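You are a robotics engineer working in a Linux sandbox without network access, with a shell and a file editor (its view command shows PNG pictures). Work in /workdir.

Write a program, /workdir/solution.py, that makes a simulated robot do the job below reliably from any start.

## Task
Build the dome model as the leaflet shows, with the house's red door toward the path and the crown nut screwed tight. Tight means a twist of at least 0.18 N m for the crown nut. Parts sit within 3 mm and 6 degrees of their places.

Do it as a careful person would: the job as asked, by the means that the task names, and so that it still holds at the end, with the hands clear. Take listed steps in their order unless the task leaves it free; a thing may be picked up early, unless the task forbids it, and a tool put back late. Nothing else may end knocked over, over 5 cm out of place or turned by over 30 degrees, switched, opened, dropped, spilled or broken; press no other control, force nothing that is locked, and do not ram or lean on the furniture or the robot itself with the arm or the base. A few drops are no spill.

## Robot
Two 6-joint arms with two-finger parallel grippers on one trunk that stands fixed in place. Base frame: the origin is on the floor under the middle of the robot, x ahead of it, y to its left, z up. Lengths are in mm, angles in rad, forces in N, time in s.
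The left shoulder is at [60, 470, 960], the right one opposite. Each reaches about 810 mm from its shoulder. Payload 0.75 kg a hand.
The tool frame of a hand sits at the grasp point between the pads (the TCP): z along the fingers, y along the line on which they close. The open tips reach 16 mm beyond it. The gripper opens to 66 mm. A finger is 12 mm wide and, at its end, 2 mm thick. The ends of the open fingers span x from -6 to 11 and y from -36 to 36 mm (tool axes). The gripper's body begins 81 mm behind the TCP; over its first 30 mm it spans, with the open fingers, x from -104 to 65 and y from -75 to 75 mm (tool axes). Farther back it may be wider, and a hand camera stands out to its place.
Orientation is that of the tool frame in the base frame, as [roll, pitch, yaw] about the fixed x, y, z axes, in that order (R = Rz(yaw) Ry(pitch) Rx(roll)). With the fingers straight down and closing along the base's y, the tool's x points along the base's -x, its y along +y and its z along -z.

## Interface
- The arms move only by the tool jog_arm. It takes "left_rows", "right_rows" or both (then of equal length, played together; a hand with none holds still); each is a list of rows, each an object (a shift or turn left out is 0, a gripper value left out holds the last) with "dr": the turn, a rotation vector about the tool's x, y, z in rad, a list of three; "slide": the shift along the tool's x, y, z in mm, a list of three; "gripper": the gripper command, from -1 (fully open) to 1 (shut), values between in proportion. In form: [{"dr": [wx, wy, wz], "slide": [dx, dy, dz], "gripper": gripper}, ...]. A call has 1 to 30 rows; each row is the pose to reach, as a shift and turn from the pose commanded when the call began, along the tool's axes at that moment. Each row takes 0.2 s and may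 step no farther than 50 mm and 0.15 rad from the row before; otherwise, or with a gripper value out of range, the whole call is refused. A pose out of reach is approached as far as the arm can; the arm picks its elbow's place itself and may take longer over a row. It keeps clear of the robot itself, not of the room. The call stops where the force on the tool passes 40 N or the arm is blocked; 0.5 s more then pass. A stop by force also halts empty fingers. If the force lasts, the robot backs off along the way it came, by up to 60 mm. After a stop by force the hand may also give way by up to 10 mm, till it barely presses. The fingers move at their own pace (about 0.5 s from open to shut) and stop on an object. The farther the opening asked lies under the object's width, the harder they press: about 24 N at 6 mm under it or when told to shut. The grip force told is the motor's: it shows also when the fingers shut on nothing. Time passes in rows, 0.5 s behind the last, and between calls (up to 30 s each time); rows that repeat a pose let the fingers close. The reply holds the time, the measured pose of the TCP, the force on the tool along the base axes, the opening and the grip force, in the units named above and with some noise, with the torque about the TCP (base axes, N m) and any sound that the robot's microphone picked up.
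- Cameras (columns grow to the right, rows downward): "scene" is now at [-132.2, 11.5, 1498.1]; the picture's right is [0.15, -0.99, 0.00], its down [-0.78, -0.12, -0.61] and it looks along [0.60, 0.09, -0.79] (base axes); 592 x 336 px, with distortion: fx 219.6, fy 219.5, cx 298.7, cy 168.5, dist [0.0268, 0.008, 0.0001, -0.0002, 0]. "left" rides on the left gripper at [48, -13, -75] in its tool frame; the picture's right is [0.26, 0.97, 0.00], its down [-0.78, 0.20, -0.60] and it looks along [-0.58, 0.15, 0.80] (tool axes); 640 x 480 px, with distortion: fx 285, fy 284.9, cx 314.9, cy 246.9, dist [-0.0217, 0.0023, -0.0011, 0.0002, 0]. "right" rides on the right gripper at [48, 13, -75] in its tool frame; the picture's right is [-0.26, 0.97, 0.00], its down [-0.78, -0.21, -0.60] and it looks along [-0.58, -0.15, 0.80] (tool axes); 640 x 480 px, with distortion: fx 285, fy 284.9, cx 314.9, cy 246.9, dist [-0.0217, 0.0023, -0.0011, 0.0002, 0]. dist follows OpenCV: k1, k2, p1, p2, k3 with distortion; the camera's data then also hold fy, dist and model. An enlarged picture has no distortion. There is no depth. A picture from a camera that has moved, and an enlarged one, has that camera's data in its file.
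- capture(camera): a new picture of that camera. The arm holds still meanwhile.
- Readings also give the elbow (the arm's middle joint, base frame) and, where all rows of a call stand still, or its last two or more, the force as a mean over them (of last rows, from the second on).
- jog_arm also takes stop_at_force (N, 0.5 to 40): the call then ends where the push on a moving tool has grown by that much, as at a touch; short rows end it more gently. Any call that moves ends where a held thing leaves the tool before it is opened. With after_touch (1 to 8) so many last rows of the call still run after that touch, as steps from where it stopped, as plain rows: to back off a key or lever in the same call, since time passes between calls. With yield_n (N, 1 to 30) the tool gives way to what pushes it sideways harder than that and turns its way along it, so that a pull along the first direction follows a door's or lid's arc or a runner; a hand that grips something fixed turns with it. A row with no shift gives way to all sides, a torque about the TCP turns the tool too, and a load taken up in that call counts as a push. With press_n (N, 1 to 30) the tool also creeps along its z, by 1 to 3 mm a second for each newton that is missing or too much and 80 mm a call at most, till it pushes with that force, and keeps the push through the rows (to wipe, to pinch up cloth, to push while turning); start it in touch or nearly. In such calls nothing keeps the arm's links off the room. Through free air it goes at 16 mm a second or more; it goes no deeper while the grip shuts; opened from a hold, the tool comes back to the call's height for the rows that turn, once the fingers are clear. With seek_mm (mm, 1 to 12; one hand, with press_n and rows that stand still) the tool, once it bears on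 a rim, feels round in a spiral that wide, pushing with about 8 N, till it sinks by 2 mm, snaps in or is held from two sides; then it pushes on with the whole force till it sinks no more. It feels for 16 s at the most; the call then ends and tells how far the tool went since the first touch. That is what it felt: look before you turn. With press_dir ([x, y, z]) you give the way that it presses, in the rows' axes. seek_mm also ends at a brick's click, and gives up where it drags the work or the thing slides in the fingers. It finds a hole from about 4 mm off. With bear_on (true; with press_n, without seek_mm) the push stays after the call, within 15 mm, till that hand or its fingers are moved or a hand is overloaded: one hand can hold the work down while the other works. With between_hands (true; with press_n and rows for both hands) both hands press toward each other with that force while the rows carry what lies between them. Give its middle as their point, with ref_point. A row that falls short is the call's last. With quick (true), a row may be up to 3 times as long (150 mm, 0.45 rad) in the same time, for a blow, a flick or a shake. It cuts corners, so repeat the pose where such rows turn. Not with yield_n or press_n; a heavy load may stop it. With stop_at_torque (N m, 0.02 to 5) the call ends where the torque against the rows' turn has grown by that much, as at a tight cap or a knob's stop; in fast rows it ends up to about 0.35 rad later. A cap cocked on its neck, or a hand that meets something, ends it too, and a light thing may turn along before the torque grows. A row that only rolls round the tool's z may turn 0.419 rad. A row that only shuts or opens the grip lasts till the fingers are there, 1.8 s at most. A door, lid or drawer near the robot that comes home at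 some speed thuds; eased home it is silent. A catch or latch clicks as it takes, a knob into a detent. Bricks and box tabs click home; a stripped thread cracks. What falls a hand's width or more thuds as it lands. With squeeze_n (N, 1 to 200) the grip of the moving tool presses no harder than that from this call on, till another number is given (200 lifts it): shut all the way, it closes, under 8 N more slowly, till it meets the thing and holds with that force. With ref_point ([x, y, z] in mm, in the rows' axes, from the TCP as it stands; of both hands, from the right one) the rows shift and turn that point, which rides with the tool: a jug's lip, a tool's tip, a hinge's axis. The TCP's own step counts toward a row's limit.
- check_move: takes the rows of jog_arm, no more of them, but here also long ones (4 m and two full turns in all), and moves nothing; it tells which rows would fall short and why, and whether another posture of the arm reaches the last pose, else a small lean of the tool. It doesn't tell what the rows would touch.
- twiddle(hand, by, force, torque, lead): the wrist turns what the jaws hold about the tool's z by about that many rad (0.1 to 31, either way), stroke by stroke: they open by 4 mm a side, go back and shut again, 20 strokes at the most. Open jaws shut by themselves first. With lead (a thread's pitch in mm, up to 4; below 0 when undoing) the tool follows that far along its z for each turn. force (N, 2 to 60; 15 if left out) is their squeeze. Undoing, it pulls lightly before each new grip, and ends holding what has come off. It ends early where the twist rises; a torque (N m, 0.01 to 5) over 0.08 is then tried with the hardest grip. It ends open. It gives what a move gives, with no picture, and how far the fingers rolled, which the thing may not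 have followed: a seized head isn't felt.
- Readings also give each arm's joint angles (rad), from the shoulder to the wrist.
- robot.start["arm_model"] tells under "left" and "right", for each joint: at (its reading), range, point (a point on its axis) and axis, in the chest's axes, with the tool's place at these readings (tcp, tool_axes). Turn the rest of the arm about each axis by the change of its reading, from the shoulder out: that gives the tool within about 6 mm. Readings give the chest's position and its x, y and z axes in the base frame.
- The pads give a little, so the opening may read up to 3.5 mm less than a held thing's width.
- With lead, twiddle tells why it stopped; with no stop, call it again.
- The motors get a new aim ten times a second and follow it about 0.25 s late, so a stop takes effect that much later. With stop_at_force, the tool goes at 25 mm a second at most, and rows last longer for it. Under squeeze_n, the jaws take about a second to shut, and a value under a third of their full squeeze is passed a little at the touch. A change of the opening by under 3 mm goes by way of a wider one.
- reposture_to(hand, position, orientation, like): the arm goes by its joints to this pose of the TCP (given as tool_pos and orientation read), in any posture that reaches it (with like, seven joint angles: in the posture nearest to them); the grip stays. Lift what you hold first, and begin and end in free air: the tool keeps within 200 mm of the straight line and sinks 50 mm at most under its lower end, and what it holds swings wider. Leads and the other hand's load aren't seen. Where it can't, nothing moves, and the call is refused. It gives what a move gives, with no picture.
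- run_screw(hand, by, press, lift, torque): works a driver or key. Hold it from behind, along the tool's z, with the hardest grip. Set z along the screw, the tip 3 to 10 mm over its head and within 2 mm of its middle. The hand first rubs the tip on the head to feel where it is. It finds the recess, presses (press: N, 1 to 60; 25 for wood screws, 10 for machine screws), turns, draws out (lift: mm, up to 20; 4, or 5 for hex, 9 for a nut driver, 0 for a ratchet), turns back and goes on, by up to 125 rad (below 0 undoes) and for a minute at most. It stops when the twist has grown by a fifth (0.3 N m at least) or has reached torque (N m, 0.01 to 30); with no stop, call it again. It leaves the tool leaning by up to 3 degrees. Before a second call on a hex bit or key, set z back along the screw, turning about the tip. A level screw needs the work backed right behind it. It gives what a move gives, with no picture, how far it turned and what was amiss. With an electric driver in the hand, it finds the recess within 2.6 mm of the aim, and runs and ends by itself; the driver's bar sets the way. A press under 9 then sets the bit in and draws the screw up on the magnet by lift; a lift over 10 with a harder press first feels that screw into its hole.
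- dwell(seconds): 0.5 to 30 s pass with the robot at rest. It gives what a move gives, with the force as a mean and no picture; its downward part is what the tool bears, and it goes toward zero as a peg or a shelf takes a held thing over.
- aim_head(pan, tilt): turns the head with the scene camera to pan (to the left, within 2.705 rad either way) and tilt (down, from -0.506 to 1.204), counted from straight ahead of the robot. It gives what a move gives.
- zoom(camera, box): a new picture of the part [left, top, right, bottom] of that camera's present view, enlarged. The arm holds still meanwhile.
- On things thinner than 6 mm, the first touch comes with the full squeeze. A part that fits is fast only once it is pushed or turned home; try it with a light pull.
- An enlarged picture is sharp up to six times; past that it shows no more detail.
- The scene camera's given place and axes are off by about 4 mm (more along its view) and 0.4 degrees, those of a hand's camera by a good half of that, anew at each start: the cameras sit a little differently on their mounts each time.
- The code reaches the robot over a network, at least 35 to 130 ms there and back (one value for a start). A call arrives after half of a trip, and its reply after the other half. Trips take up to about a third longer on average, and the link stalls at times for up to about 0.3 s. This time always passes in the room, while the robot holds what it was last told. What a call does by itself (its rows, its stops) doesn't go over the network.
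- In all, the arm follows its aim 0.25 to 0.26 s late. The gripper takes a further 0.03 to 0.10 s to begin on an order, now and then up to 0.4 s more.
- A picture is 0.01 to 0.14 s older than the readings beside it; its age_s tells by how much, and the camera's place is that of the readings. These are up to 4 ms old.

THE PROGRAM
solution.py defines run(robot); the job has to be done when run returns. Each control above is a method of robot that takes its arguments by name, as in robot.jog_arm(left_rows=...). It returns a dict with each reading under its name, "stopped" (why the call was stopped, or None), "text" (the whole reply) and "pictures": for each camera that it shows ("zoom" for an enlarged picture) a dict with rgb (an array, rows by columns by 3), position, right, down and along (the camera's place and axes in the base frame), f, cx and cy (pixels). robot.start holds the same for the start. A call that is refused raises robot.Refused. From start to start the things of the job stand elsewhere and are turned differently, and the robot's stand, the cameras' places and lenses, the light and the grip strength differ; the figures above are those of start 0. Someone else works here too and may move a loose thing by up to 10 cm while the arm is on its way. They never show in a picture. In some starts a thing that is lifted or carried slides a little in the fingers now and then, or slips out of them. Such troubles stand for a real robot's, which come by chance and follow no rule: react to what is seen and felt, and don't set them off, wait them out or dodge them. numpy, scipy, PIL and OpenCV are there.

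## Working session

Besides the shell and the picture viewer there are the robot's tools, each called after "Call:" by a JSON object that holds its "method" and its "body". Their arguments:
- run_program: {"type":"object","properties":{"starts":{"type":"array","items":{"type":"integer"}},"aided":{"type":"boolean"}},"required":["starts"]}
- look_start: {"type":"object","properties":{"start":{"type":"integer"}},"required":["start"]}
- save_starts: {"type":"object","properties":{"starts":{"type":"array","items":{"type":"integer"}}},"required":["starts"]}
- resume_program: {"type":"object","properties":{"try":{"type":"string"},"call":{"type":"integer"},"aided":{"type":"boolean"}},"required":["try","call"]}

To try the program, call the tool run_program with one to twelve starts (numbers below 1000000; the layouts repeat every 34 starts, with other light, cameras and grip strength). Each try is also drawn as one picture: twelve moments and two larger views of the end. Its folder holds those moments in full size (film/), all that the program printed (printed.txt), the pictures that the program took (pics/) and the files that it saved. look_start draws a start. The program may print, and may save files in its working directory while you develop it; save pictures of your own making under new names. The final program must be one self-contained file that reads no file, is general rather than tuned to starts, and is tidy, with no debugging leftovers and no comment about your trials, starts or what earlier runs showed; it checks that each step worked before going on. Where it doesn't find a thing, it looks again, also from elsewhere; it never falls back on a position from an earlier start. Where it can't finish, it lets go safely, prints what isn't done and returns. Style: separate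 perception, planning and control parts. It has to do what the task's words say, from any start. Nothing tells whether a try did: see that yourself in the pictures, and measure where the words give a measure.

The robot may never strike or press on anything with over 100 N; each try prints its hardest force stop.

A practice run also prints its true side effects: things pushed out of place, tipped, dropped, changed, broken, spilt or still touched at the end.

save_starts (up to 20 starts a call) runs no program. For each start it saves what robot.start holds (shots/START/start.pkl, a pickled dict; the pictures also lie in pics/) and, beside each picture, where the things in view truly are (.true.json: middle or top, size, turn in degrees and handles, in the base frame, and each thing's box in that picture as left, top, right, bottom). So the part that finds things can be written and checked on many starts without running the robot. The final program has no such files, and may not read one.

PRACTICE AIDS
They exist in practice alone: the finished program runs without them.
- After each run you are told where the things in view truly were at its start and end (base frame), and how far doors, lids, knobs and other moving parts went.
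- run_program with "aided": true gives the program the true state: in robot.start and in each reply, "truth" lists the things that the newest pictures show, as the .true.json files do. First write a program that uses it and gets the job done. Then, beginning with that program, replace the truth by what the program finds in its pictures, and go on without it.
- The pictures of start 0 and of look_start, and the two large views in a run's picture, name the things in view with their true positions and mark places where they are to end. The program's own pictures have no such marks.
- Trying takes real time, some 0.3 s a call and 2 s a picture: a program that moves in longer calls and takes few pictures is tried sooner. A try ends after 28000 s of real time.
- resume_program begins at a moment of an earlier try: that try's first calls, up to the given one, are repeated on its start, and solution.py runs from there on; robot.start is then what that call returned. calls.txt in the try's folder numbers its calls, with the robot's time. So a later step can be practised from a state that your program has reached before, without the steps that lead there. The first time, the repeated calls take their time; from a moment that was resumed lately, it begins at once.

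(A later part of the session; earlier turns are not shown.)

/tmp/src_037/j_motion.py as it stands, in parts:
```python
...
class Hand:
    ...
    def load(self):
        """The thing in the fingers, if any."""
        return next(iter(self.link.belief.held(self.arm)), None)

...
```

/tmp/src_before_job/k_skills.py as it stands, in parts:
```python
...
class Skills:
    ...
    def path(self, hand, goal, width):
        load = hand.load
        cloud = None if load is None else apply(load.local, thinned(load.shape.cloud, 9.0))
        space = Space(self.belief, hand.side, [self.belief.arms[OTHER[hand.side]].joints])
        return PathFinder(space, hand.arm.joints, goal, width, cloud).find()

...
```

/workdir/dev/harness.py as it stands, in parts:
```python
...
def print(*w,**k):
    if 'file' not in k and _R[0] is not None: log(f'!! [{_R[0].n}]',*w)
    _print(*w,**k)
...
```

View /tmp/a.png

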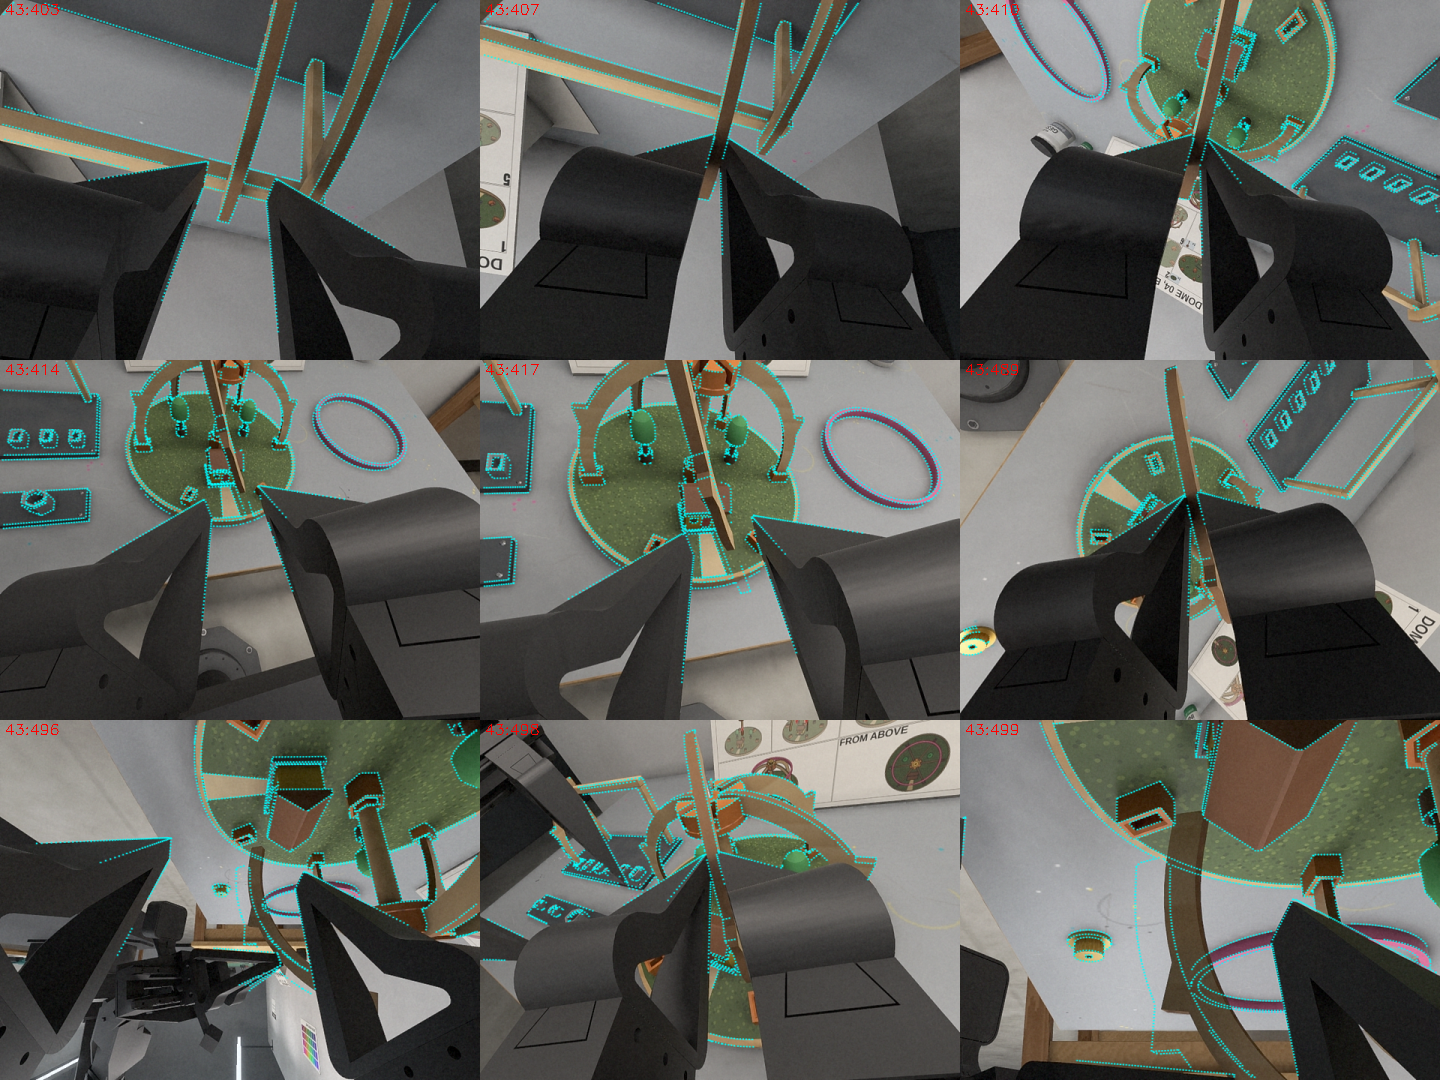

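```bash
cd /workdir; python3 dev/audit.py 15 runs/037_start69 runs/037_start50 runs/037_start43 2>&1 | tail -20; cat > /tmp/t8.py <<'P'
import sys; sys.path.insert(0,'/workdir/dev')
from lib2 import *
import pickle
def calls(run):
    f=open(f'/workdir/runs/{run}/calls.pkl','rb'); o={}
    while True:
        try: c=pickle.load(f); o[c[0]]=c
        except EOFError: return o
for run,ns,side in (('037_start69',range(524,530),'right'),('037_start50',range(488,494),'right'),('037_start43',range(405,411),'left')):
    C=calls(run)
    for n in ns:
        _,name,a,r,_=C[n]
        rows=a.get('left_rows') or a.get('right_rows') or []
        print(run,n,name,list(a)[:1],len(rows),r.get(side+'_tool_pos'),r.get(side+'_width'),r.get(side+'_grip_force'),r.get('clock'), [l for l in r.get('text','').split('\n') if 'sound' in l or 'hear' in l])
        if r.get('stopped'): print(np.array([x['slide']+x['dr'] for x in rows]).round(2)[:14])
P
python3 /tmp/t8.py; cat dev/mock.py | head -150
```

```text
037_start69 524 jog_arm ['right_rows'] 1 [499.2, -256.1, 755.7] 5.2 32.6 818.0 []
037_start69 525 jog_arm ['right_rows'] 7 [500.5, -254.5, 797.6] 5.2 32.5 820.0 []
037_start69 526 zoom ['camera'] 0 None None None None []
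037_start69 527 jog_arm ['left_rows'] 22 [501.7, -253.9, 800.2] 5.2 32.6 825.6 []
037_start69 528 jog_arm ['right_rows'] 26 [533.8, -191.5, 924.5] 0.0 25.6 828.5 []
[[   0.16   -4.25  -13.82    0.02   -0.02    0.01]
 [   2.14   -8.27  -30.78    0.04   -0.05    0.01]
 [   6.07  -13.68  -57.09    0.08   -0.08    0.03]
 [  -1.13  -16.45  -74.45    0.12   -0.1    -0.07]
 [  -8.34  -19.21  -91.81    0.17   -0.13   -0.16]
 [ -14.2   -20.02 -103.83    0.2    -0.13   -0.25]
 [ -20.07  -20.82 -115.85    0.23   -0.14   -0.33]
 [ -25.94  -21.62 -127.88    0.27   -0.15   -0.41]
 [ -31.22  -21.47 -140.38    0.3    -0.15   -0.5 ]
 [ -36.49  -21.33 -152.89    0.34   -0.15   -0.58]
 [ -41.77  -21.18 -165.39    0.38   -0.16   -0.66]
 [ -46.36  -20.1  -178.28    0.42   -0.15   -0.74]
 [ -50.95  -19.03 -191.17    0.46   -0.15   -0.82]
 [ -55.54  -17.95 -204.06    0.5    -0.14   -0.91]]
037_start69 529 jog_arm ['right_rows'] 1 [534.0, -192.4, 923.9] 6.0 0.1 829.6 []
037_start50 488 jog_arm ['right_rows'] 1 [490.1, -255.5, 760.7] 5.2 26.1 746.0 []
037_start50 489 jog_arm ['right_rows'] 7 [491.9, -255.6, 801.2] 5.2 26.1 748.0 []
037_start50 490 zoom ['camera'] 0 None None None None []
037_start50 491 jog_arm ['left_rows'] 21 [492.8, -255.0, 803.6] 5.2 26.3 754.0 []
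037_start50 492 jog_arm ['right_rows'] 20 [503.0, -195.5, 903.0] 0.0 20.6 756.6 []
[[  -5.17   -0.33  -12.4     0.     -0.03   -0.  ]
 [  -9.94   -0.12  -28.96    0.     -0.06   -0.  ]
 [ -16.22    0.27  -54.91    0.01   -0.11   -0.  ]
 [ -21.38   10.25  -65.41    0.01   -0.13   -0.09]
 [ -26.54   20.24  -75.92    0.01   -0.14   -0.18]
 [ -30.24   32.14  -77.57    0.01   -0.13   -0.29]
 [ -33.95   44.05  -79.23    0.02   -0.12   -0.4 ]
 [ -37.73   56.47  -88.22    0.02   -0.13   -0.52]
 [ -41.51   68.9   -97.22    0.02   -0.13   -0.63]
 [ -44.07   81.56 -106.42    0.03   -0.14   -0.74]
 [ -46.63   94.23 -115.63    0.03   -0.14   -0.86]
 [ -47.95  107.01 -124.99    0.04   -0.15   -0.97]
 [ -49.28  119.8  -134.35    0.05   -0.15   -1.08]
 [ -49.36  132.58 -143.84    0.05   -0.16   -1.2 ]]
037_start50 493 jog_arm ['right_rows'] 1 [503.4, -196.9, 902.5] 6.0 0.0 757.6 []
037_start43 405 jog_arm ['left_rows'] 1 [615.4, 308.4, 885.5] 4.8 32.9 597.5 []
037_start43 406 jog_arm ['left_rows'] 7 [615.8, 309.5, 927.0] 4.8 33.2 599.5 []
037_start43 407 zoom ['camera'] 0 None None None None []
037_start43 408 jog_arm ['right_rows'] 25 [616.8, 309.7, 930.2] 4.8 32.8 606.2 []
037_start43 409 jog_arm ['left_rows'] 16 [408.8, 6.5, 986.7] 4.8 33.2 610.0 []
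037_start43 410 zoom ['camera'] 0 None None None None []
"""mock.py layout [seed] [key=value...]: runs the job against a kinematic stand-in"""
from lib2 import *
exec(open('/workdir/dev/harness.py').read())
import lib2; lib2.find_bearings=find_bearings; lib2.admit=admit
PIN=np.linalg.pinv(HUE_AXES)
class Obj:
    def __init__(s,shape,T): s.shape,s.T,s.hands,s.rel,s.on=shape,T,[],None,None
    pose=property(lambda s:s.T); carriers=[]
class Mock:
    class Refused(Exception): pass
    def __init__(s,n,seed=0,drop=0,slide=0,shove=0,off=1):
        s.rng=r=np.random.default_rng(seed+100*n); s.drop,s.slide,s.shove=drop,slide,shove; s.clock=0; s.hits={}
        st=s.start=pickle.load(open(f'/workdir/shots/{n}/start.pkl','rb')); tr=json.load(open(f'/workdir/shots/{n}/pics/000_scene.true.json'))['things']
        bx,by=[t for t in tr if 'turf' in t['name']][0]['centre'][:2]; s.base=Obj(BASE,pose((bx,by,740))); s.rack=Obj(RACK,pose((bx+25,by+307.5,740)))
        s.objs=[s.base,s.rack]+[Obj(RIB,s.rack.T@pose((0,(k-2.5)*37,9),rot_z(np.pi))) for k in range(6)]
        s.objs+=[Obj(NAMES[t['name']],pose((*t['centre'][:2],t['foot_top_z'][0]),rot_z((t['yaw']+30*('mast' in t['name']))*DEG))) for t in tr if NAMES.get(t['name'],RIB) is not RIB]
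        s.places=leaflet(s); s.turned=0
        s.cmd={k:read_pose(st,k) for k in SIDES}; s.read={k:solve_joints(k,s.cmd[k]) for k in SIDES}; s.off={k:off*r.normal(size=6)*np.array([.9,.5,.45,2.5,1.7,2.8])*DEG for k in SIDES}; s.w={k:66. for k in SIDES}
        s.lens={k:Picture(v) for k,v in st['pictures'].items()}; s.mount={k:pose(CAMERA_AT[k],(inv(s.cmd[k])@s.lens[k].told)[:3,:3]) for k in SIDES}
        s.err={k:from_twist(r.normal(size=6)*spread(2,.2)) for k in s.lens}; s.twist=0
    def all_of(s,sh): return [o for o in s.objs if o.shape is sh]
    def tool(s,k): return tool_pose(k,s.read[k]+s.off[k])
    def reply(s,stopped=None):
        r=dict(stopped=stopped,text='',clock=s.clock,pictures={})
        for k in SIDES:
            T=tool_pose(k,s.read[k]); r.update({k+'_tool_pos':T[:3,3],k+'_orientation':Rotation.from_matrix(T[:3,:3]).as_euler('xyz'),k+'_width':s.w[k],k+'_ft_torque':s.twist*UP,k+'_contact_force':np.zeros(3),k+'_grip_force':0})
        return r
    def dwell(s,**a): return s.reply()
    aim_head=dwell
    def zoom(s,camera,box,key='zoom'):
        L=s.lens[camera]; k=L.size[0]/(box[2]-box[0]); lens=Lens(L.size,L.f*k,(L.centre-box[:2])*k)
        told=L.told if camera=='scene' else tool_pose(camera,s.read[camera])@s.mount[camera]; cam=(told if camera=='scene' else s.tool(camera)@s.mount[camera])@s.err[camera]
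        items=[(o.shape.mesh,o.T) for o in s.objs]
        for a in SIDES:
            T=s.tool(a); items+=[(FINGERS[g],T@pose((0,g*s.w[a]/2,0))) for g in(1,-1)]+[(HAND_MESH,T)]+[(LINK_MESH,l) for l in link_poses(a,s.read[a]+s.off[a])]+[(CAMERA_MESH[a],T)]*(a!=camera)
        d=Drawing(Lens(lens.size*2,lens.f*2,lens.centre*2+.5),cam,items); c=np.exp(HUES[d.material]@PIN); c=c/c.mean(1,keepdims=True)*(np.exp(d.light)-13)[:,None]-12
        rgb=cv2.GaussianBlur(cv2.resize(np.clip(c,0,255).astype(np.uint8)[d.face],tuple(lens.size),interpolation=cv2.INTER_AREA),(0,0),.6)
        return {'stopped':None,'pictures':{key:dict(rgb=rgb,f=lens.f,cx=lens.centre[0],cy=lens.centre[1],position=told[:3,3],right=told[:3,0],down=told[:3,1],along=told[:3,2])}}
    def capture(s,camera): return s.zoom(camera,[0,0,*s.lens[camera].size],camera)
    def go(s,k,T):
        q=solve_joints(k,T); l=arm_load(k,q); q=q+Hand.GIVE*l; p=Hand.PLAY+Hand.PLAY_PER_LOAD*abs(l); T0=s.tool(k)
        s.cmd[k]=T; s.read[k]=np.clip(s.read[k],q-p,q+p); T1=s.tool(k); s.clock+=.2
        for o in s.objs:
            if k in o.hands and o.on is not None and o.shape is NUT:
                s.turned-=rotvec(T1[:3,:3]@T0[:3,:3].T)[2]; s.twist=.4*(s.turned>37.6); s.turned=min(s.turned,37.7); o.T=o.on.pose@pose((0,0,-s.turned/2/np.pi))
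            elif o.hands[:1]==[k]: o.T=T1@o.rel; o.on=None
            elif norm(o.T[:3,3]-T1[:3,3])<400 and k not in o.hands and not (o.shape is NUT and o.on):
                g=hand_gap(k,apply(inv(T1)@o.T,o.shape.cloud),s.w[k],1)
                if g<-2.5: s.hits[o.shape.name]=min(s.hits.get(o.shape.name,0),round(float(g),1))
    def settle(s,o,bounce=0):
        for p in s.places:
            if p.shape is o.shape:
                d=p.offset(o)
                if norm(d[:2,3])<2.5 and -5<d[2,3]<p.entry+5 and norm(rotvec(d))<8*DEG: o.T=p.pose@pose(R=rot_z(yaw_of(inv(p.pose)@o.T)-yaw_of(d))); o.on=p; return
        mid=apply(o.T,o.shape.centre); rests=rest_poses(o.shape); R=rot(s.rng.normal(size=3)*bounce)@o.T[:3,:3]; rest=max(rests,key=lambda r:r[2,:3]@R[2])
        for t in range(200):
            xy=mid[:2]+s.rng.normal(size=2)*bounce*(20+t); r=norm(xy-s.base.T[:2,3])
            o.T=pose((*xy,740+18*(r<145)),rot_z(yaw_of(R@rest[:3,:3].T)))@rest
            pts=np.concatenate([apply(x.T,x.shape.cloud) for x in s.objs if x is not o]); pts=pts[pts[:,2]>742+18*(r<145)]
            if not bounce or (cKDTree(pts).query(apply(o.T,o.shape.cloud))[0].min()>5 and xy[0]>250): break
    def grip(s,k,g):
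        w=33*(1-g); T=s.tool(k); s.twist=0
        for o in sorted(s.objs[2:],key=lambda o:o.shape is not NUT):
            p=apply(inv(T)@o.T,o.shape.cloud); y=p[(abs(p[:,0]-3)<8)&(p[:,2]>2)&(p[:,2]<17)&(abs(p[:,1])<s.w[k]/2+2),1]
            if k in o.hands:
                if w<=s.w[k]: return
                o.hands.remove(k)
                if o.hands: o.rel=inv(s.tool(o.hands[0]))@o.T
                elif o.on is None: s.settle(o)
            elif o.shape is NUT and o.on is not None and len(y) and w<20: o.hands.append(k); s.w[k]=25.; return
            elif len(y)>1 and np.ptp(y)>max(w,3):
                o.hands.append(k); o.rel=pose((0,-(y.max()+y.min())/2,0))@inv(T)@o.T if len(o.hands)==1 else o.rel; s.w[k]=np.ptp(y)-1; return
        s.w[k]=w
    def reposture_to(s,hand,position,orientation): s.go(hand,pose(position,Rotation.from_euler('xyz',orientation).as_matrix())); return s.reply()
    def jog_arm(s,squeeze_n=None,**a):
        (k,rows),=a.items(); k=k[:-5]; c0=s.cmd[k]; assert 1<=len(rows)<=30
        if s.clock>25 and len(rows)>8 and s.rng.random()<s.shove:
            o=min([o for o in s.objs if not o.hands and o.on is None and o.shape not in(BASE,RACK,RIB)] or [None],key=lambda o:o and norm(o.T[:3,3]-(c0@from_twist(np.r_[rows[-1]['slide'],rows[-1]['dr']]))[:3,3]))
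            if o: o.T=shifted(o.T,60*heading(s.rng.uniform(0,6.3))); s.settle(o,.05); print('## shoved',o.shape.name)
        for r in rows:
            s.go(k,c0@from_twist(np.r_[r['slide'],r['dr']]))
            if 'gripper' in r: s.grip(k,r['gripper'])
            for o in s.objs:
                if o.hands==[k] and o.on is None and o.T[2,3]>800:
                    if s.rng.random()<s.drop: o.hands=[]; s.settle(o,1); s.w[k]=0; s.cmd[k]=tool_pose(k,s.read[k]); print('## dropped',o.shape.name,o.T[:3,3],o.T[2,:3]); return s.reply('stopped in row 1 (x hand): the held thing left the tool')
                    if s.rng.random()<s.slide: d=s.rng.normal(size=6)*spread((2,0,2),(0,5,0)); o.rel=pose(PAD)@from_twist(d)@pose(-PAD)@o.rel; print('## slid',o.shape.name,d*np.r_[1,1,1,57,57,57])
        return s.reply()
n=int(sys.argv[1]); d=f'/tmp/mock_{"_".join(sys.argv[1:])}'; os.system(f'rm -rf {d}; mkdir {d}'); os.chdir(d); out=sys.stdout; sys.stdout=open('printed.txt','w',1)
M=Mock(n,**{kv.split('=')[0]:eval(kv.split('=')[1]) for kv in sys.argv[2:]}); t0=time.time(); OVERLAYS=False; CHECKPOINTS=False
run(M); sys.stdout=out
print(*sys.argv[1:],'seated',sum(o.on is not None for o in M.objs),'turned %.0f'%M.turned,'hits',M.hits,'%.0fs'%(time.time()-t0)); os.system("grep -E 'Setback|Not done|##|Error' printed.txt | cut -c1-120")
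```

```bash
cd /workdir; diff -rq src /tmp/src_037; cat src/e_view.py | sed -n '60,257p'; cat dev/lib2.py
```

```text
        self.smooth = cv2.GaussianBlur(unclipped(rgb), (0, 0), 0.7)
        u, _, vt = np.linalg.svd(np.array([data["right"], data["down"], data["along"]], float).T)
        self.told = pose(data["position"], u @ vt)
        self.gain = np.ones(3, np.float32)

    def balance(self, colours=None):
        """Takes out the colour cast, by what is grey among some colours, or else in the picture."""
        colours = (self.smooth[::3, ::3] if colours is None else colours).reshape(-1, 3)
        colours = colours[(colours.min(1) > 55) & (colours.max(1) < 240)]
        for reach in (0.4, 0.2, 0.1):
            grey = colours[np.linalg.norm(hue_of(colours * self.gain), axis=1) < reach]
            if len(grey) > 100:
                self.gain = np.median(grey.mean(1, keepdims=True) / grey, axis=0)
        return self

    def colours(self, pixels):
        """White-balanced colours at a two-dimensional array of pixels."""
        pixels = pixels.astype(np.float32)
        return cv2.remap(self.smooth, pixels[..., 0], pixels[..., 1], cv2.INTER_LINEAR,
                         borderMode=cv2.BORDER_REPLICATE) * self.gain


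def clip_near(corners):
    """The part of a polygon that lies before the camera."""
    kept = []
    for a, b in zip(corners, np.roll(corners, -1, 0)):
        if a[2] >= NEAR:
            kept.append(a)
        if (a[2] >= NEAR) != (b[2] >= NEAR):
            kept.append(a + (b - a) * (NEAR - a[2]) / (b[2] - a[2]))
    return np.array(kept)


class Drawing:
    """What a picture should show: nearness (1 / depth), item, material and light of each pixel."""

    def __init__(self, picture, camera, items):
        self.picture = picture
        w, h = picture.size
        self.nearness = np.zeros((h, w), np.float32)
        self.face = np.zeros((h, w), np.int32)
        self.u = ((np.arange(w) - picture.centre[0]) / picture.f).astype(np.float32)
        self.v = ((np.arange(h) - picture.centre[1]) / picture.f).astype(np.float32)[:, None]
        item, material, rise = [[-1]], [[0]], [[1.0]]
        first = 1
        for i, (mesh, T) in enumerate(items):
            self.draw(mesh, inv(camera) @ T, first)
            first += len(mesh.faces)
            item.append(np.full(len(mesh.faces), i))
            material.append(mesh.materials)
            rise.append(mesh.normals @ T[2, :3])
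        self.item, self.material, self.rise = map(np.concatenate, (item, material, rise))
        self.light = np.log(BRIGHTNESS[self.material] * (0.58 + np.where(self.rise > 0, 0.42, 0.15) * self.rise) + 25)

    def draw(self, mesh, T, first):
        picture = self.picture
        points = apply(T, mesh.points)
        if points[:, 2].max() < NEAR:
            return
        pixels = picture.project(points)
        normals = mesh.normals @ T[:3, :3].T
        offsets = (normals * apply(T, mesh.centres)).sum(1)
        behind = points[:, 2] < NEAR
        clipped = behind.any()
        w, h = picture.size
        for i in np.flatnonzero(offsets < -1e-3):
            face = mesh.faces[i]
            corners = pixels[face]
            if clipped and behind[face].any():
                if behind[face].all():
                    continue
                corners = picture.project(clip_near(points[face]))
            (x0, y0), (x1, y1) = corners.min(0), corners.max(0)
            x0, y0, x1, y1 = max(int(x0), 0), max(int(y0), 0), min(int(x1) + 2, w), min(int(y1) + 2, h)
            if x0 >= x1 or y0 >= y1:
                continue
            mask = np.zeros((y1 - y0, x1 - x0), np.uint8)
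            cv2.fillConvexPoly(mask, np.round((corners - (x0, y0)) * 8).astype(np.int32), 1, cv2.LINE_8, 3)
            a, b, c = (normals[i] / offsets[i]).astype(np.float32)
            nearness = np.minimum(a * self.u[x0:x1] + (b * self.v[y0:y1] + c),
                                  np.float32(1 / max(points[face, 2].min(), NEAR)))
            window = self.nearness[y0:y1, x0:x1]
            shown = mask.view(bool) & (nearness > window)
            window[shown] = nearness[shown]
            self.face[y0:y1, x0:x1][shown] = first + i

    def index(self, pixels):
        pixels = np.clip(np.round(pixels).astype(int), 0, self.picture.size - 1)
        return pixels[..., 1], pixels[..., 0]


class Edges:
    """Points on the edges of one mesh that a picture should show, with the colours on both sides.

    An edge is plain where two materials meet, so that it shows in any light.
    """

    def __init__(self, drawing, mesh, T, spacing=5.0, most=400):
        picture = self.picture = drawing.picture
        points = apply(T, mesh.points)
        front = ((mesh.normals @ T[:3, :3].T) * apply(T, mesh.centres)).sum(1) < 0
        f, g = front[mesh.edge_faces.T]
        ends = mesh.edges[((f != g) | (mesh.sharp & f)) & (points[mesh.edges, 2].min(1) > NEAR)]
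        a, b = picture.project(points[ends[:, 0]]), picture.project(points[ends[:, 1]])
        length = np.minimum(np.linalg.norm(b - a, axis=1), 1500) + 1e-6
        along = np.concatenate([[0], np.cumsum(length)])
        at = np.arange(spacing / 2, along[-1], spacing)
        which = np.searchsorted(along, at) - 1
        share = ((at - along[which]) / length[which])[:, None]
        where = points[ends[which, 0]] * (1 - share) + points[ends[which, 1]] * share
        normal = unit(b - a)[which][:, ::-1] * (1, -1)
        pixel = picture.project(where)
        left, right = (drawing.index(pixel + side * normal) for side in (-2.0, 2.0))
        nearest = np.maximum(drawing.nearness[left], drawing.nearness[right])
        farthest = np.minimum(drawing.nearness[left], drawing.nearness[right])
        depth = where[:, 2]
        slack = 1.0 + 3.0 * depth / picture.f
        faces = np.c_[drawing.face[left], drawing.face[right]]
        keep = (picture.inside(pixel, 3) & (faces[:, 0] != faces[:, 1])
                & (nearest * (depth - 3 * slack) < 1) & (farthest * (depth - slack) < 1))
        for side in (-6.0, -2.0, 2.0, 6.0):
            beside = drawing.index(pixel + side * normal)
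            material = drawing.material[drawing.face[beside]]
            keep &= material != MATERIALS.index("robot")
            if MATERIALS.index("finger") not in mesh.materials:
                keep &= (material != MATERIALS.index("finger")) | (drawing.nearness[beside] * (depth - 1) < 1)
        materials, light = drawing.material[faces], np.diff(drawing.light[faces])[:, 0]
        coloured = np.linalg.norm(np.diff(HUES[materials], axis=1)[:, 0], axis=1) > 0.27
        keep = np.flatnonzero(keep & (coloured | (np.abs(light) > 0.12)))
        if len(keep) > most:
            keep = keep[np.linspace(0, len(keep) - 1, most).astype(int)]
        self.ends, self.share = ends[which[keep]], share[keep]
        self.points, self.pixel, self.normal = apply(inv(T), where[keep]), pixel[keep], normal[keep]
        self.hues, self.light, self.coloured = HUES[materials[keep]], light[keep], coloured[keep]
        self.akin = (self.hues[:, :, 0].min(1) > 0.5) & (np.ptp(self.hues[:, :, 1], axis=1) < 0.4)
        self.mixed = np.ptp(materials[keep], axis=1) > 0
        self.plain = (self.coloured & ~self.akin) | (self.mixed & (np.abs(self.light) > 0.5))

    def __len__(self):
        return len(self.pixel)

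    def strength(self, before, after, chosen=slice(None)):
        """How well a step between two colours matches the expected one, from 0 to 1.

        A face with a sheen on it is paler than its material, and stands out by its brightness instead.
        """
        hues, light = self.hues[chosen, :, None], self.light[chosen, None]
        change = hues[:, 1] - hues[:, 0]
        size = np.linalg.norm(change, axis=2) + 1e-6
        seen = hue_of(before) - hues[:, 0], hue_of(after) - hues[:, 1]
        share = 1 + ((seen[1] - seen[0]) * change).sum(2) / size ** 2
        rise = light_of(after) - light_of(before)
        by_hue, by_sheen = ramp(share, 0.17, 0.5), 0.0
        for side, sign, colours in ((0, 1, before), (1, -1, after)):
            along = (seen[side] * change).sum(2) / size
            across = (seen[side] ** 2).sum(2) - along ** 2
            depth = np.linalg.norm(hues[:, side], axis=2)
            by_hue = by_hue * ramp(sign * along / size, 0.6, 0.31) / (1 + (across / (0.2 + 0.25 * depth) ** 2) ** 2)
            pale = (depth > 0.3) / (1 + (((seen[side] + 0.35 * hues[:, side]) ** 2).sum(2) / 0.03) ** 2)
            by_sheen = by_sheen + pale * ramp(colours.mean(2), 150, 180) * ramp(-sign * rise, 0.2, 0.4)
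        by_hue = np.maximum(by_hue, 0.9 * by_sheen * ramp(share, 0, 0.12))
        leeway = np.where(self.mixed & self.akin, 0.5, 0.06)[chosen, None]
        by_light = np.tanh(np.maximum(rise * np.sign(light), 0) / (0.4 * np.abs(light) + 0.08))
        by_light = by_light / (1 + (((seen[1] - seen[0]) ** 2).sum(2) / leeway) ** 2)
        return np.where(self.coloured[chosen, None], by_hue, by_light)

    def search(self, reach):
        """Looks across each edge; gives the places of its three best matches and their strengths."""
        offsets = np.arange(-reach - 2, reach + 3)
        colours = self.picture.colours(self.pixel[:, None] + offsets[:, None] * self.normal[:, None])
        steps = colours[:, 2:] - colours[:, :-2]
        towards = unit((self.hues[:, 1] - self.hues[:, 0]) @ np.linalg.pinv(HUE_AXES))
        slope = np.where(self.coloured[:, None], np.einsum("nkc,nc->nk", steps, towards) + 0.5 * np.abs(steps.mean(2)),
                         steps.mean(2) * np.sign(self.light)[:, None])
        strength = self.strength(colours[:, :-4], colours[:, 4:])
        low, mid, high = slope[:, :-2], slope[:, 1:-1], slope[:, 2:]
        strength = strength * ((mid >= low) & (mid > high) & (mid > 0))
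        place = offsets[2:-2] + 0.5 * (high - low) / np.maximum(2 * mid - low - high, 1e-6)
        best = np.argsort(-strength, axis=1)[:, :3]
        return np.clip(np.take_along_axis(place, best, 1), -99, 99), np.take_along_axis(strength, best, 1)

    def jacobian(self, T):
        """Offsets along the normals with the mesh at T, and their change with a twist of the mesh."""
        points = apply(T, self.points)
        offset = ((self.picture.project(points) - self.pixel) * self.normal).sum(1)
        z = points[:, 2:]
        pull = np.c_[self.normal, -(self.normal * points[:, :2] / z).sum(1)] * self.picture.f / z
        pull = pull @ T[:3, :3]
        return offset, np.c_[pull, np.cross(self.points, pull)]


def settle(offset, places, strengths, sigma):
    """Soft choice among the matches of each edge point: (gap to its match, weight)."""
    gaps = places - offset[:, None]
    weights = strengths ** 2 * np.exp(-0.5 * (gaps / sigma) ** 2)
    total = weights.sum(1)
    return (weights * gaps).sum(1) / (total + 1e-9), total / (total + 0.15)

import sys, json, glob, pickle, os, time
for f in sorted(glob.glob('/workdir/src/*.py')): exec(compile(open(f).read(),f,'exec'))
np.set_printoptions(precision=3, suppress=True, linewidth=190)
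def load_data(path):
    d=json.load(open(path[:-4]+'.json')); d['rgb']=cv2.imread(path)[:,:,::-1]; return d
def overlay(pic,cam,items,scale=1,gamma=1,robot=True):
    dr=Drawing(pic,cam,items); im=cv2.resize((255*(pic.rgb[:,:,::-1]/255.)**gamma).astype(np.uint8),None,fx=scale,fy=scale,interpolation=cv2.INTER_CUBIC)
    for m,T in items:
        e=Edges(dr,m,inv(cam)@T,spacing=4,most=5000)
        for p in e.pixel: cv2.circle(im,tuple(np.round(((p+0.5)*scale-0.5)*16).astype(int)),9,(255,255,0),-1,cv2.LINE_AA,4)
    if robot:
        mk=(dr.material[dr.face]>=MATERIALS.index('robot')).astype(np.uint8); mk=cv2.resize(mk,None,fx=scale,fy=scale,interpolation=cv2.INTER_NEAREST)
        im[cv2.morphologyEx(mk,cv2.MORPH_GRADIENT,np.ones((2,2)))>0]=(0,0,255)
    return im
def tile(ims,cols):
    h=max(i.shape[0] for i in ims); w=max(i.shape[1] for i in ims); rows=(len(ims)+cols-1)//cols
    M=np.zeros((rows*h,cols*w,3),np.uint8)
    for k,i in enumerate(ims): M[k//cols*h:k//cols*h+i.shape[0],k%cols*w:k%cols*w+i.shape[1]]=i
    return M
def calls_of(run):
    out=[]
    with open(f'/workdir/runs/{run}/calls.pkl','rb') as f:
        try:
            while 1: out.append(pickle.load(f))
        except EOFError: pass
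    return out
def pics_of(run):
    """call number -> picture path"""
    cs=[c for c in calls_of(run) if c[1] in('zoom','capture')]
    fs=[f for f in sorted(glob.glob(f'/workdir/runs/{run}/pics/*.png'),key=lambda f:int(os.path.basename(f).split('_')[0])) if not os.path.basename(f).startswith('000_')]
    return {c[0]:f for c,f in zip(cs,fs[-len(cs):])}
class _Dummy: pass
def load_ck(path):
    g=globals()
    class U(pickle.Unpickler):
        def persistent_load(s,p): return None if p[0]=='r' else g.get(p[1],_Dummy) if p[0]=='g' else g[p[1]].mesh
    return U(open(path,'rb')).load()
SHAPES={s.name:s for s in list(globals().values()) if isinstance(s,Shape)}
def looks_of(run):
    out=[]
    with open(f'/workdir/runs/{run}/looks.pkl','rb') as f:
        try:
            while 1: out.append(pickle.load(f))
        except EOFError: pass
    return out
def items_of(look):
    n,name,cam,things,arms=look
    items=[(SHAPES[s].mesh,T) for s,T,q in things]
    for side,(q,w) in arms.items():
        T=tool_pose(side,q)
        items+=[(FINGERS[k],T@pose((0,k*w/2,0))) for k in(1,-1)]+[(HAND_MESH,T)]+([(CAMERA_MESH[side],T)] if side!=name else [])+[(LINK_MESH,l) for l in link_poses(side,q)]
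    return items
```

```bash
cd /workdir; cat src/i_grasps.py; cat src/i_views.py
```

```text
# =============================================================================
# Planning: grasps, and routes from a thing's pose to its place
# =============================================================================

OPEN = 66.0
X_AXIS, Y_AXIS = np.eye(3)[:2]
BACK, LIFT, KNURL_GRIP = 65.0, 42.0, 9.0


def pinches(shape):
    """Where a shape can be pinched: (point, closing axis, width, how ill that suits setting it in).

    A direction may follow: the fingers then come that way, and their tips go just as far as the point.
    """
    if shape is HOUSE:
        return [((0, 0, z), axis, width, cost + z / 100)
                for z in (21, 25) for axis, width, cost in ((Y_AXIS, 34, 0), (X_AXIS, 46, 0.1))]
    if shape is ROOF:
        return [((0, 0, 16), X_AXIS, 50, 0), ((0, 0, 13), Y_AXIS, 40, 1.2)]
    if shape is TREE:
        return [((0, 0, 41), X_AXIS, 26, 0), ((0, 0, 16), X_AXIS, 8, 1.0)]
    if shape is MAST:
        return [((0, 0, z), heading(a), width, cost) for a in np.arange(0, 60, 15) * DEG
                for z, width, cost in ((55, 13.8, 0), (85, 13.8, 0.3), (129, 54, 1.2))]
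    if shape is HOOP:
        return [((108.35, 0, z), X_AXIS, 7.3, (z - 9) / 10) for z in (9, 11)]
    if shape is NUT:
        return [(KNURL_GRIP * UP, X_AXIS, 25.8, 0.2, -UP), ((0, 0, 3), X_AXIS, 38, 5)]
    faces = [(rib_point(RIB_RADIUS, a), Y_AXIS, 6) for a in np.arange(12, 80, 8) * DEG]
    edges = [(rib_point(RIB_RADIUS, a), rot_y(-a)[0:3, 0], 14) for a in np.array([14, 44, 58, 72]) * DEG]
    return ([(point, axis, width, -point[0] / 45 + point[2] / 200 + (width > 6) * 0.6) for point, axis, width in faces + edges]
            + [(point + 1.3 * way, axis, width, 5, way) for point, axis, width in edges for way in (Y_AXIS, -Y_AXIS)])


def pinching_tool(point, R, way=None):
    """The pose of a tool with its pads at a point, or with its fingertips that far along a direction."""
    if way is not None:
        point = point - way * ((FINGERS[1].points[-4:] - PAD) @ (way @ R)).max()
    return pose(point, R) @ pose(-PAD)


def backed(T, distance):
    """Tool poses drawn back along their fingers."""
    return T @ pose((0, 0, -distance))


def lifted(T, height):
    return pose((0, 0, height)) @ T


def doorstep(T):
    """Where a hand stops to look on its way to a grasp."""
    return lifted(backed(T, BACK), 25)


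def opening(width):
    """How far the fingers open on their way to a thing."""
    return min(OPEN, width + 20)


def loosened(width):
    """How far they open to let go of it."""
    return min(OPEN, 1.45 * width + 7)


def symmetry_turns(shape):
    count = shape.symmetry or 24
    return np.array([pose(R=rot_z(k * 2 * np.pi / count)) for k in range(count)])


class Grasps:
    """All ways to hold a shape: tool poses in its frame. Those of one kind differ by its symmetry alone."""

    def __init__(self, shape):
        found = []
        for point, axis, width, cost, *way in pinches(shape):
            first = unit(np.cross(axis, np.cross(axis, UP)))
            for sign, angle in itertools.product((1, -1)[:1 + shape.symmetry % 2], np.arange(-180, 180, 10) * DEG):
                z = rot(axis * angle) @ first
                tool = pinching_tool(point, np.c_[np.cross(sign * axis, z), sign * axis, z], *way)
                if (not way or z @ way[0] > 0.45) and self.fits(shape, tool, width):
                    found.append((tool, width, cost))
        turns = symmetry_turns(shape)
        self.tools = np.array([turn @ tool for tool, _, _ in found for turn in turns])
        self.widths, self.costs = np.repeat([row[1:] for row in found], len(turns), axis=0).T
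        self.copies = len(turns)

    def unlike(self, tool):
        """How much each grasp differs from a tool pose."""
        return np.linalg.norm((self.tools - tool)[:, :3] * (1, 1, 1, 0.015), axis=(1, 2))

    @staticmethod
    def fits(shape, tool, width):
        """The hand touches the shape nowhere but at the pinch."""
        points = apply(inv(tool), shape.cloud)
        checks = [(0, width + 2, 0.6)] + [(back, loosened(width), 1.2) for back in (0, 12, 25, 45)]
        return all(hand_gap(side, points + (0, 0, back), gap, 3) > least
                   for back, gap, least in checks for side in SIDES[:1 + (back == 0)])


grasps_of = functools.lru_cache(None)(Grasps)


def posture_cost(side, stacks, least=0.06):
    """How ill the arm stands at the worst of several stacks of tool poses; infinite if out of reach."""
    q = solve_joints(side, np.asarray(stacks))
    room = joint_room(q).min(0)
    jump = np.abs(q - q[0]).max((0, -1))
    straight = 1.5 * np.maximum(0.6 - q[0, ..., 4], 0) + 1.5 * np.maximum(0.85 - q[..., 2].min(0), 0)
    cost = np.maximum(1 - room / 0.3, 0) ** 2 + straight + 0.03 * np.abs(q[0, ..., 3:]).sum(-1)
    return np.where((room > least) & (jump < 0.9), cost, np.inf)


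def clearance_cost(space, checks, ease=0.0):
    """Cost of the tightest of some (tool pose, opening, least clearance); infinite if one is too tight."""
    spare = 8.0
    for T, width, least in checks:
        spare = min(spare, space.hand_gap(T, width, least + max(spare, 0)) - least)
        if spare < -ease:
            return np.inf
    return 0.7 * (1 - spare / 8) ** 2


def pick_costs(space, tools, widths, more=0.0):
    """Costs of picking up with each tool pose, on top of some other costs."""
    costs = posture_cost(space.side, [tools, doorstep(tools), lifted(tools, LIFT)]) + more
    for i in np.flatnonzero(np.isfinite(costs)):
        T, wide = tools[i], opening(widths[i])
        costs[i] += clearance_cost(space, [(T, wide, 1.5), (backed(T, 20), wide, 4), (backed(T, 40), wide, 5),
                                           (doorstep(T), wide, 14), (lifted(T, 20), widths[i], 3),
                                           (lifted(T, LIFT), widths[i], 5)])
    return costs


def place_costs(space, tools, widths, ease=0.0):
    """Costs of setting a thing down with each tool pose; ease lets the hand come closer to things."""
    costs = posture_cost(space.side, [tools, backed(tools, BACK), lifted(tools, LIFT + 15)], 0.1 - 0.03 * ease)
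    for i in np.flatnonzero(np.isfinite(costs)):
        T, wide = tools[i], loosened(widths[i])
        costs[i] += clearance_cost(space, [(T, wide, 1.5), (backed(T, 20), wide, 4), (backed(T, 40), wide, 5),
                                           (backed(T, BACK), wide, 8), (lifted(T, 20), widths[i], 3),
                                           (lifted(T, LIFT), widths[i], 6)], ease)
    return costs


def way_out(space, T, width):
    """A pose to which an empty hand can go straight from among things; back along its fingers if that is free."""
    def merit(end):
        joints = solve_joints(space.side, np.array([between(T, end, share) for share in (0.15, 0.3, 0.5, 0.75, 1)]))
        return sum(min(space.arm_gap(q, width, most=4), 4) for q in joints) + 300 * min(joint_room(joints).min(), 0)
    ends = [backed(T, BACK), doorstep(T), backed(T, 30), lifted(T, LIFT)]
    return ends[np.argmax([merit(end) - 2 * k for k, end in enumerate(ends)])]


class Hold:
    """A hand on a thing: the tool's pose in the thing's frame."""

    def __init__(self, side, tool, width):
        self.side, self.tool, self.width = side, tool, width


class Step:
    """The next step on a thing's way, with the cost of the whole way.

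    Its kind is "pick" (with a hold), "hand over" (to a hold, at a pose), "set down" or "set in" (at a pose).
    """

    def __init__(self, cost, kind=None, hold=None, at=None):
        self.cost, self.kind, self.hold, self.at = cost, kind, hold, at


MEETING_TURNS = Rotation.random(700, random_state=0).as_matrix()
SET_DOWN_COST = {HOUSE: 1.2, ROOF: 1.2, NUT: 1.2, TREE: 2.2, MAST: 5.0}
SET_DOWN_SPOTS = ([(-55, y, TURF) for y in (-68, 68)] + [(x, y, 0) for x, side in ((-150, 115), (-110, 160), (-50, 195))
                                                         for y in (-side, side)])
FREE_SPOTS = [(x, side * y, 0) for x in (-140, -80, -10) for y in (170, 240, 310, 380, 450) for side in (1, -1)]


class Router:
    """Plans how a thing gets to its place: which hand picks it up, and how it changes hands on the way."""

    HANDOVER = 1.2

    def __init__(self, belief, thing, goal, failed=()):
        self.belief, self.thing, self.goal = belief, thing, goal
        self.grasps = grasps = grasps_of(thing.shape)
        self.spaces = {side: Space(belief, side, skip=[thing]) for side in SIDES}
        self.placing, self.retaking = {}, {}
        self.shunning = {side: np.zeros(len(grasps.tools)) for side in SIDES}
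        for hold in failed:
            self.shunning[hold.side] += 0.8 * np.exp(-(grasps.unlike(hold.tool) / 0.7) ** 2)
        for side in SIDES:
            costs = place_costs(self.spaces[side], goal @ grasps.tools, grasps.widths) + grasps.costs
            self.placing[side] = np.repeat(costs.reshape(-1, grasps.copies).min(1), grasps.copies) + self.shunning[side]

    def hold(self, side, index):
        return Hold(side, self.grasps.tools[index], self.grasps.widths[index])

    def varied(self, costs, count, apart=0.3):
        """Indices of some cheap grasps that are unlike each other."""
        chosen, costs = [], costs.copy()
        while len(chosen) < count and np.isfinite(costs.min()):
            chosen.append(int(np.argmin(costs)))
            costs[self.grasps.unlike(self.grasps.tools[chosen[-1]]) < 1.5 * apart] = np.inf
        return chosen

    def setting_in(self, hold):
        """The way straight to the cheapest of the equivalent goals."""
        goals = self.goal @ symmetry_turns(self.thing.shape)
        costs = place_costs(self.spaces[hold.side], goals @ hold.tool, np.full(len(goals), hold.width), ease=2.5)
        like = np.argmin(self.grasps.unlike(hold.tool))
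        cost = costs.min() + self.grasps.costs[like] + self.shunning[hold.side][like] - 0.4
        return Step(cost, "set in", at=goals[np.argmin(costs)])

    @staticmethod
    def sharing_cost(giver, taker):
        """Cost of two hands being on the thing together; infinite if they would touch."""
        spare = 12.0
        for taker_back, giver_back in ((0, 0), (15, 0), (0, 15), (35, 0), (0, 35), (BACK, 0), (0, BACK)):
            T = inv(backed(taker.tool, taker_back)) @ backed(giver.tool, giver_back)
            for width in (giver.width, loosened(giver.width)):
                points = apply(T, hand_cloud(giver.side, width))
                spare = min(spare, hand_gap(taker.side, points, opening(taker.width), spare + 5) - 5)
                if spare < 0:
                    return np.inf
        return 0.6 * (1 - spare / 12) ** 2

    def meeting(self, giver, taker):
        """The cheapest pose of the thing in the air that both hands reach, with its cost."""
        middle = (giver.tool[:3, 3] + taker.tool[:3, 3]) / 2
        x, _, table = self.belief.base.pose[:3, 3]
        poses = np.tile(np.eye(4), (4, len(MEETING_TURNS), 1, 1))
        poses[..., :3, :3] = MEETING_TURNS
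        x = np.clip(x - 150, 320, 380)
        places = np.array([(x, 0, table + 210), (x, 70, table + 230), (x, -70, table + 230), (x, 0, table + 290)])
        poses[..., :3, 3] = places[:, None] - MEETING_TURNS @ middle
        poses = poses.reshape(-1, 4, 4)
        costs = (poses[:, :3, :3] @ middle + poses[:, :3, 3] - table - 210)[:, 2] / 400
        for hold in (giver, taker):
            costs = costs + posture_cost(hold.side, [poses @ hold.tool, poses @ backed(hold.tool, BACK)])
        for i in np.argsort(costs)[:25]:
            if np.isfinite(costs[i]) and self.can_meet(poses[i], giver, taker):
                return 0.5 * costs[i], poses[i]
        return np.inf, None

    def can_meet(self, T, giver, taker):
        if self.spaces["left"].load_gap(apply(T, self.thing.shape.cloud[::5]), 30) < 25:
            return False
        joints = {hold.side: solve_joints(hold.side, T @ hold.tool) for hold in (giver, taker)}
        for side, q in joints.items():
            elbow, wrist = arm_frames(side, q)[1][2:4]
            other = arm_cloud(OTHER[side], joints[OTHER[side]], OPEN)
            if self.spaces[side].arm_gap(q, OPEN, most=35) < 30 or segment_gaps(other, elbow, wrist).min() < 80:
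                return False
        return True

    def one_handover(self, giver, limit):
        """The cheapest way with one handover, if it costs less than a limit."""
        side, best, tried = OTHER[giver.side], Step(limit), 0
        for i in self.varied(self.placing[side], 60, 0.2):
            cost = self.placing[side][i] + self.HANDOVER
            if cost >= best.cost or tried >= 12:
                break
            taker = self.hold(side, i)
            cost += self.sharing_cost(giver, taker)
            if cost < best.cost:
                more, T = self.meeting(giver, taker)
                tried += 1
                if cost + more < best.cost:
                    best = Step(cost + more, "hand over", taker, T)
        return best

    def two_handovers(self, giver, limit):
        """Likewise, where the thing comes back to the hand that has it."""
        best, tried = Step(limit), 0
        least = self.placing[giver.side].min() + 2 * self.HANDOVER
        weight = np.linalg.norm(self.grasps.tools[:, :3, 3] - self.thing.shape.centre, axis=1) / 300
        for i in self.varied(weight + self.grasps.costs / 10, 90, 0.5):
            if least >= best.cost or tried >= 8:
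                break
            taker = self.hold(OTHER[giver.side], i)
            cost = self.HANDOVER + self.sharing_cost(giver, taker)
            if cost + least - self.HANDOVER < best.cost:
                more, T = self.meeting(giver, taker)
                if T is not None:
                    rest = self.one_handover(taker, best.cost - cost - more)
                    tried += 1
                    if rest.kind:
                        best = Step(cost + more + rest.cost, "hand over", taker, T)
        return best

    def retaking_cost(self, T):
        """Cost of the way on for the thing where it stands at T."""
        turn = wrap(yaw_of(T), 2 * np.pi / (self.thing.shape.symmetry or 24))
        key = (*T[:3, 3].round(), round(turn, 2))
        if key not in self.retaking:
            tools = T @ self.grasps.tools
            self.retaking[key] = min(pick_costs(self.spaces[side], tools, self.grasps.widths, self.placing[side]).min()
                                     for side in SIDES)
        return self.retaking[key]

    def setting_down(self, giver, limit):
        """Likewise, where the thing is stood up on the way and picked up anew."""
        best, space, shape = Step(limit), self.spaces[giver.side], self.thing.shape
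        first = SET_DOWN_COST.get(shape, np.inf)
        least = first + min(costs.min() for costs in self.placing.values())
        for spot in SET_DOWN_SPOTS if least < limit else ():
            T = self.belief.base.pose @ pose(spot)
            if space.tree.query(apply(T, shape.cloud[::3] + 14 * UP))[0].min() < 13:
                continue
            poses = T @ np.array([pose(R=rot_z(turn)) for turn in np.arange(0, 360, 30) * DEG])
            costs = place_costs(space, poses @ giver.tool, np.full(len(poses), giver.width))
            for i in np.flatnonzero(costs + least < best.cost):
                cost = first + costs[i] + self.retaking_cost(poses[i])
                if cost < best.cost:
                    best = Step(cost, "set down", at=poses[i])
        return best

    def onward(self, hold):
        """The next step for a thing that is held; its kind is None if there is no way."""
        best = self.setting_in(hold)
        best = best if np.isfinite(best.cost) else Step(np.inf)
        for way in (self.one_handover, self.setting_down, self.two_handovers):
            step = way(hold, best.cost)
            best = step if step.kind else best
        return best

    def laying_down(self, hold):
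        """A pose on the table in which to leave the held thing: at rest if that can be, else as it hangs."""
        shape, space = self.thing.shape, self.spaces[hold.side]
        R = self.thing.pose[:3, :3]
        hanging = pose((*-(R @ shape.centre)[:2], -(shape.mesh.points @ R[2]).min()), R)
        turns = np.array([pose(R=rot_z(turn)) for turn in np.arange(0, 360, 30) * DEG])
        for rests in (rest_poses(shape), [hanging], [lifted(hanging, 15)]):
            poses = np.concatenate([self.belief.table.pose @ pose(spot) @ turns @ rest for spot in FREE_SPOTS for rest in rests])
            costs = posture_cost(hold.side, [poses @ hold.tool])
            for T in poses[np.argsort(costs)[:np.isfinite(costs).sum()]]:
                if (space.tree.query(apply(T, shape.cloud[::5]), distance_upper_bound=30)[0].min() > 20
                        and np.isfinite(place_costs(space, (T @ hold.tool)[None], [hold.width], ease=1.0)[0])):
                    return Step(0, "set down", at=T)
        return Step(np.inf)

    def pick(self):
        """The first step for a thing that stands or lies about."""
        tools = self.thing.pose @ self.grasps.tools
        picking = {side: pick_costs(self.spaces[side], tools, self.grasps.widths, self.shunning[side]) for side in SIDES}
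        best = Step(np.inf)
        for side in SIDES:
            costs = picking[side] + self.placing[side]
            if costs.min() < best.cost:
                best = Step(costs.min(), "pick", self.hold(side, np.argmin(costs)))
        for way, choices in ((self.setting_down, 3), (self.one_handover, 8), (self.two_handovers, 2)):
            for side in SIDES:
                costs = picking[side] + self.grasps.costs / 10
                for i in self.varied(costs, choices, 0.4):
                    rest = way(self.hold(side, i), best.cost - costs[i])
                    if rest.kind:
                        best = Step(costs[i] + rest.cost, "pick", self.hold(side, i))
        return best
# =============================================================================
# Planning: where to look from
# =============================================================================

def rest_joints(side):
    """A posture beside the table, out of the scene camera's way."""
    sign = 1 if side == "left" else -1
    return solve_joints(side, pose((300, sign * 560, 1090), rot_z(sign * 0.35) @ np.diag([-1.0, 1.0, -1.0])))


def unhidden(space, eyes, targets):
    """For each eye, the share of the targets that nothing hides."""
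    rays = eyes[:, None] - targets
    steps = np.concatenate([np.arange(9, 60, 4), np.arange(60, 300, 9)])[:, None]
    points = targets[:, None] + unit(rays)[:, :, None] * np.minimum(steps, np.linalg.norm(rays, axis=2)[..., None, None])
    gaps = space.tree.query(points, distance_upper_bound=14)[0]
    return (gaps > np.clip(steps[:, 0] / 7, 2.6, 13)).all(2).mean(1)


def viewpoints(belief, space, sight, targets, preference, elevations=(20, 33, 46, 60), distances=(180, 240, 320)):
    """Postures from which a hand's camera sees some points, the best first.

    The arm keeps clear of space, the view of sight. preference gives the cost of each direction toward the camera.
    """
    middle, side = targets.mean(0), space.side
    choices = itertools.product(np.arange(0, 360, 15) * DEG, np.array(elevations) * DEG, distances)
    turns, rises, distances = np.array(list(choices)).T
    outward = np.c_[np.cos(turns) * np.cos(rises), np.sin(turns) * np.cos(rises), np.sin(rises)]
    eyes = middle + outward * distances[:, None]
    right = unit(np.cross(UP, outward))
    cameras = np.tile(np.eye(4), (len(eyes), 1, 1))
    cameras[:, :3] = np.stack([right, np.cross(-outward, right), -outward, eyes], -1)
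    aims = np.array([pose(R=rot_z(roll) @ rot(X_AXIS * -0.25)) for roll in np.arange(0, 360, 45) * DEG])
    tools = cameras[:, None] @ aims @ inv(belief.cameras[side].local)
    costs = posture_cost(side, [tools])
    reached = np.isfinite(costs).any(1)
    shares = np.zeros(len(eyes))
    shares[reached] = unhidden(sight, eyes[reached], targets)
    costs += (distances / 350 + preference(outward) + np.where(shares > 0, 2.5 * (1 - shares), np.inf))[:, None]
    joints = solve_joints(side, tools)
    costs += 0.06 * np.abs(joints - belief.arms[side].joints).sum(-1)
    for i in np.argsort(costs, axis=None)[:min(np.isfinite(costs).sum(), 400)]:
        q = joints.reshape(-1, 6)[i]
        if space.arm_gap(q, OPEN, most=42) > 40:
            yield q
```

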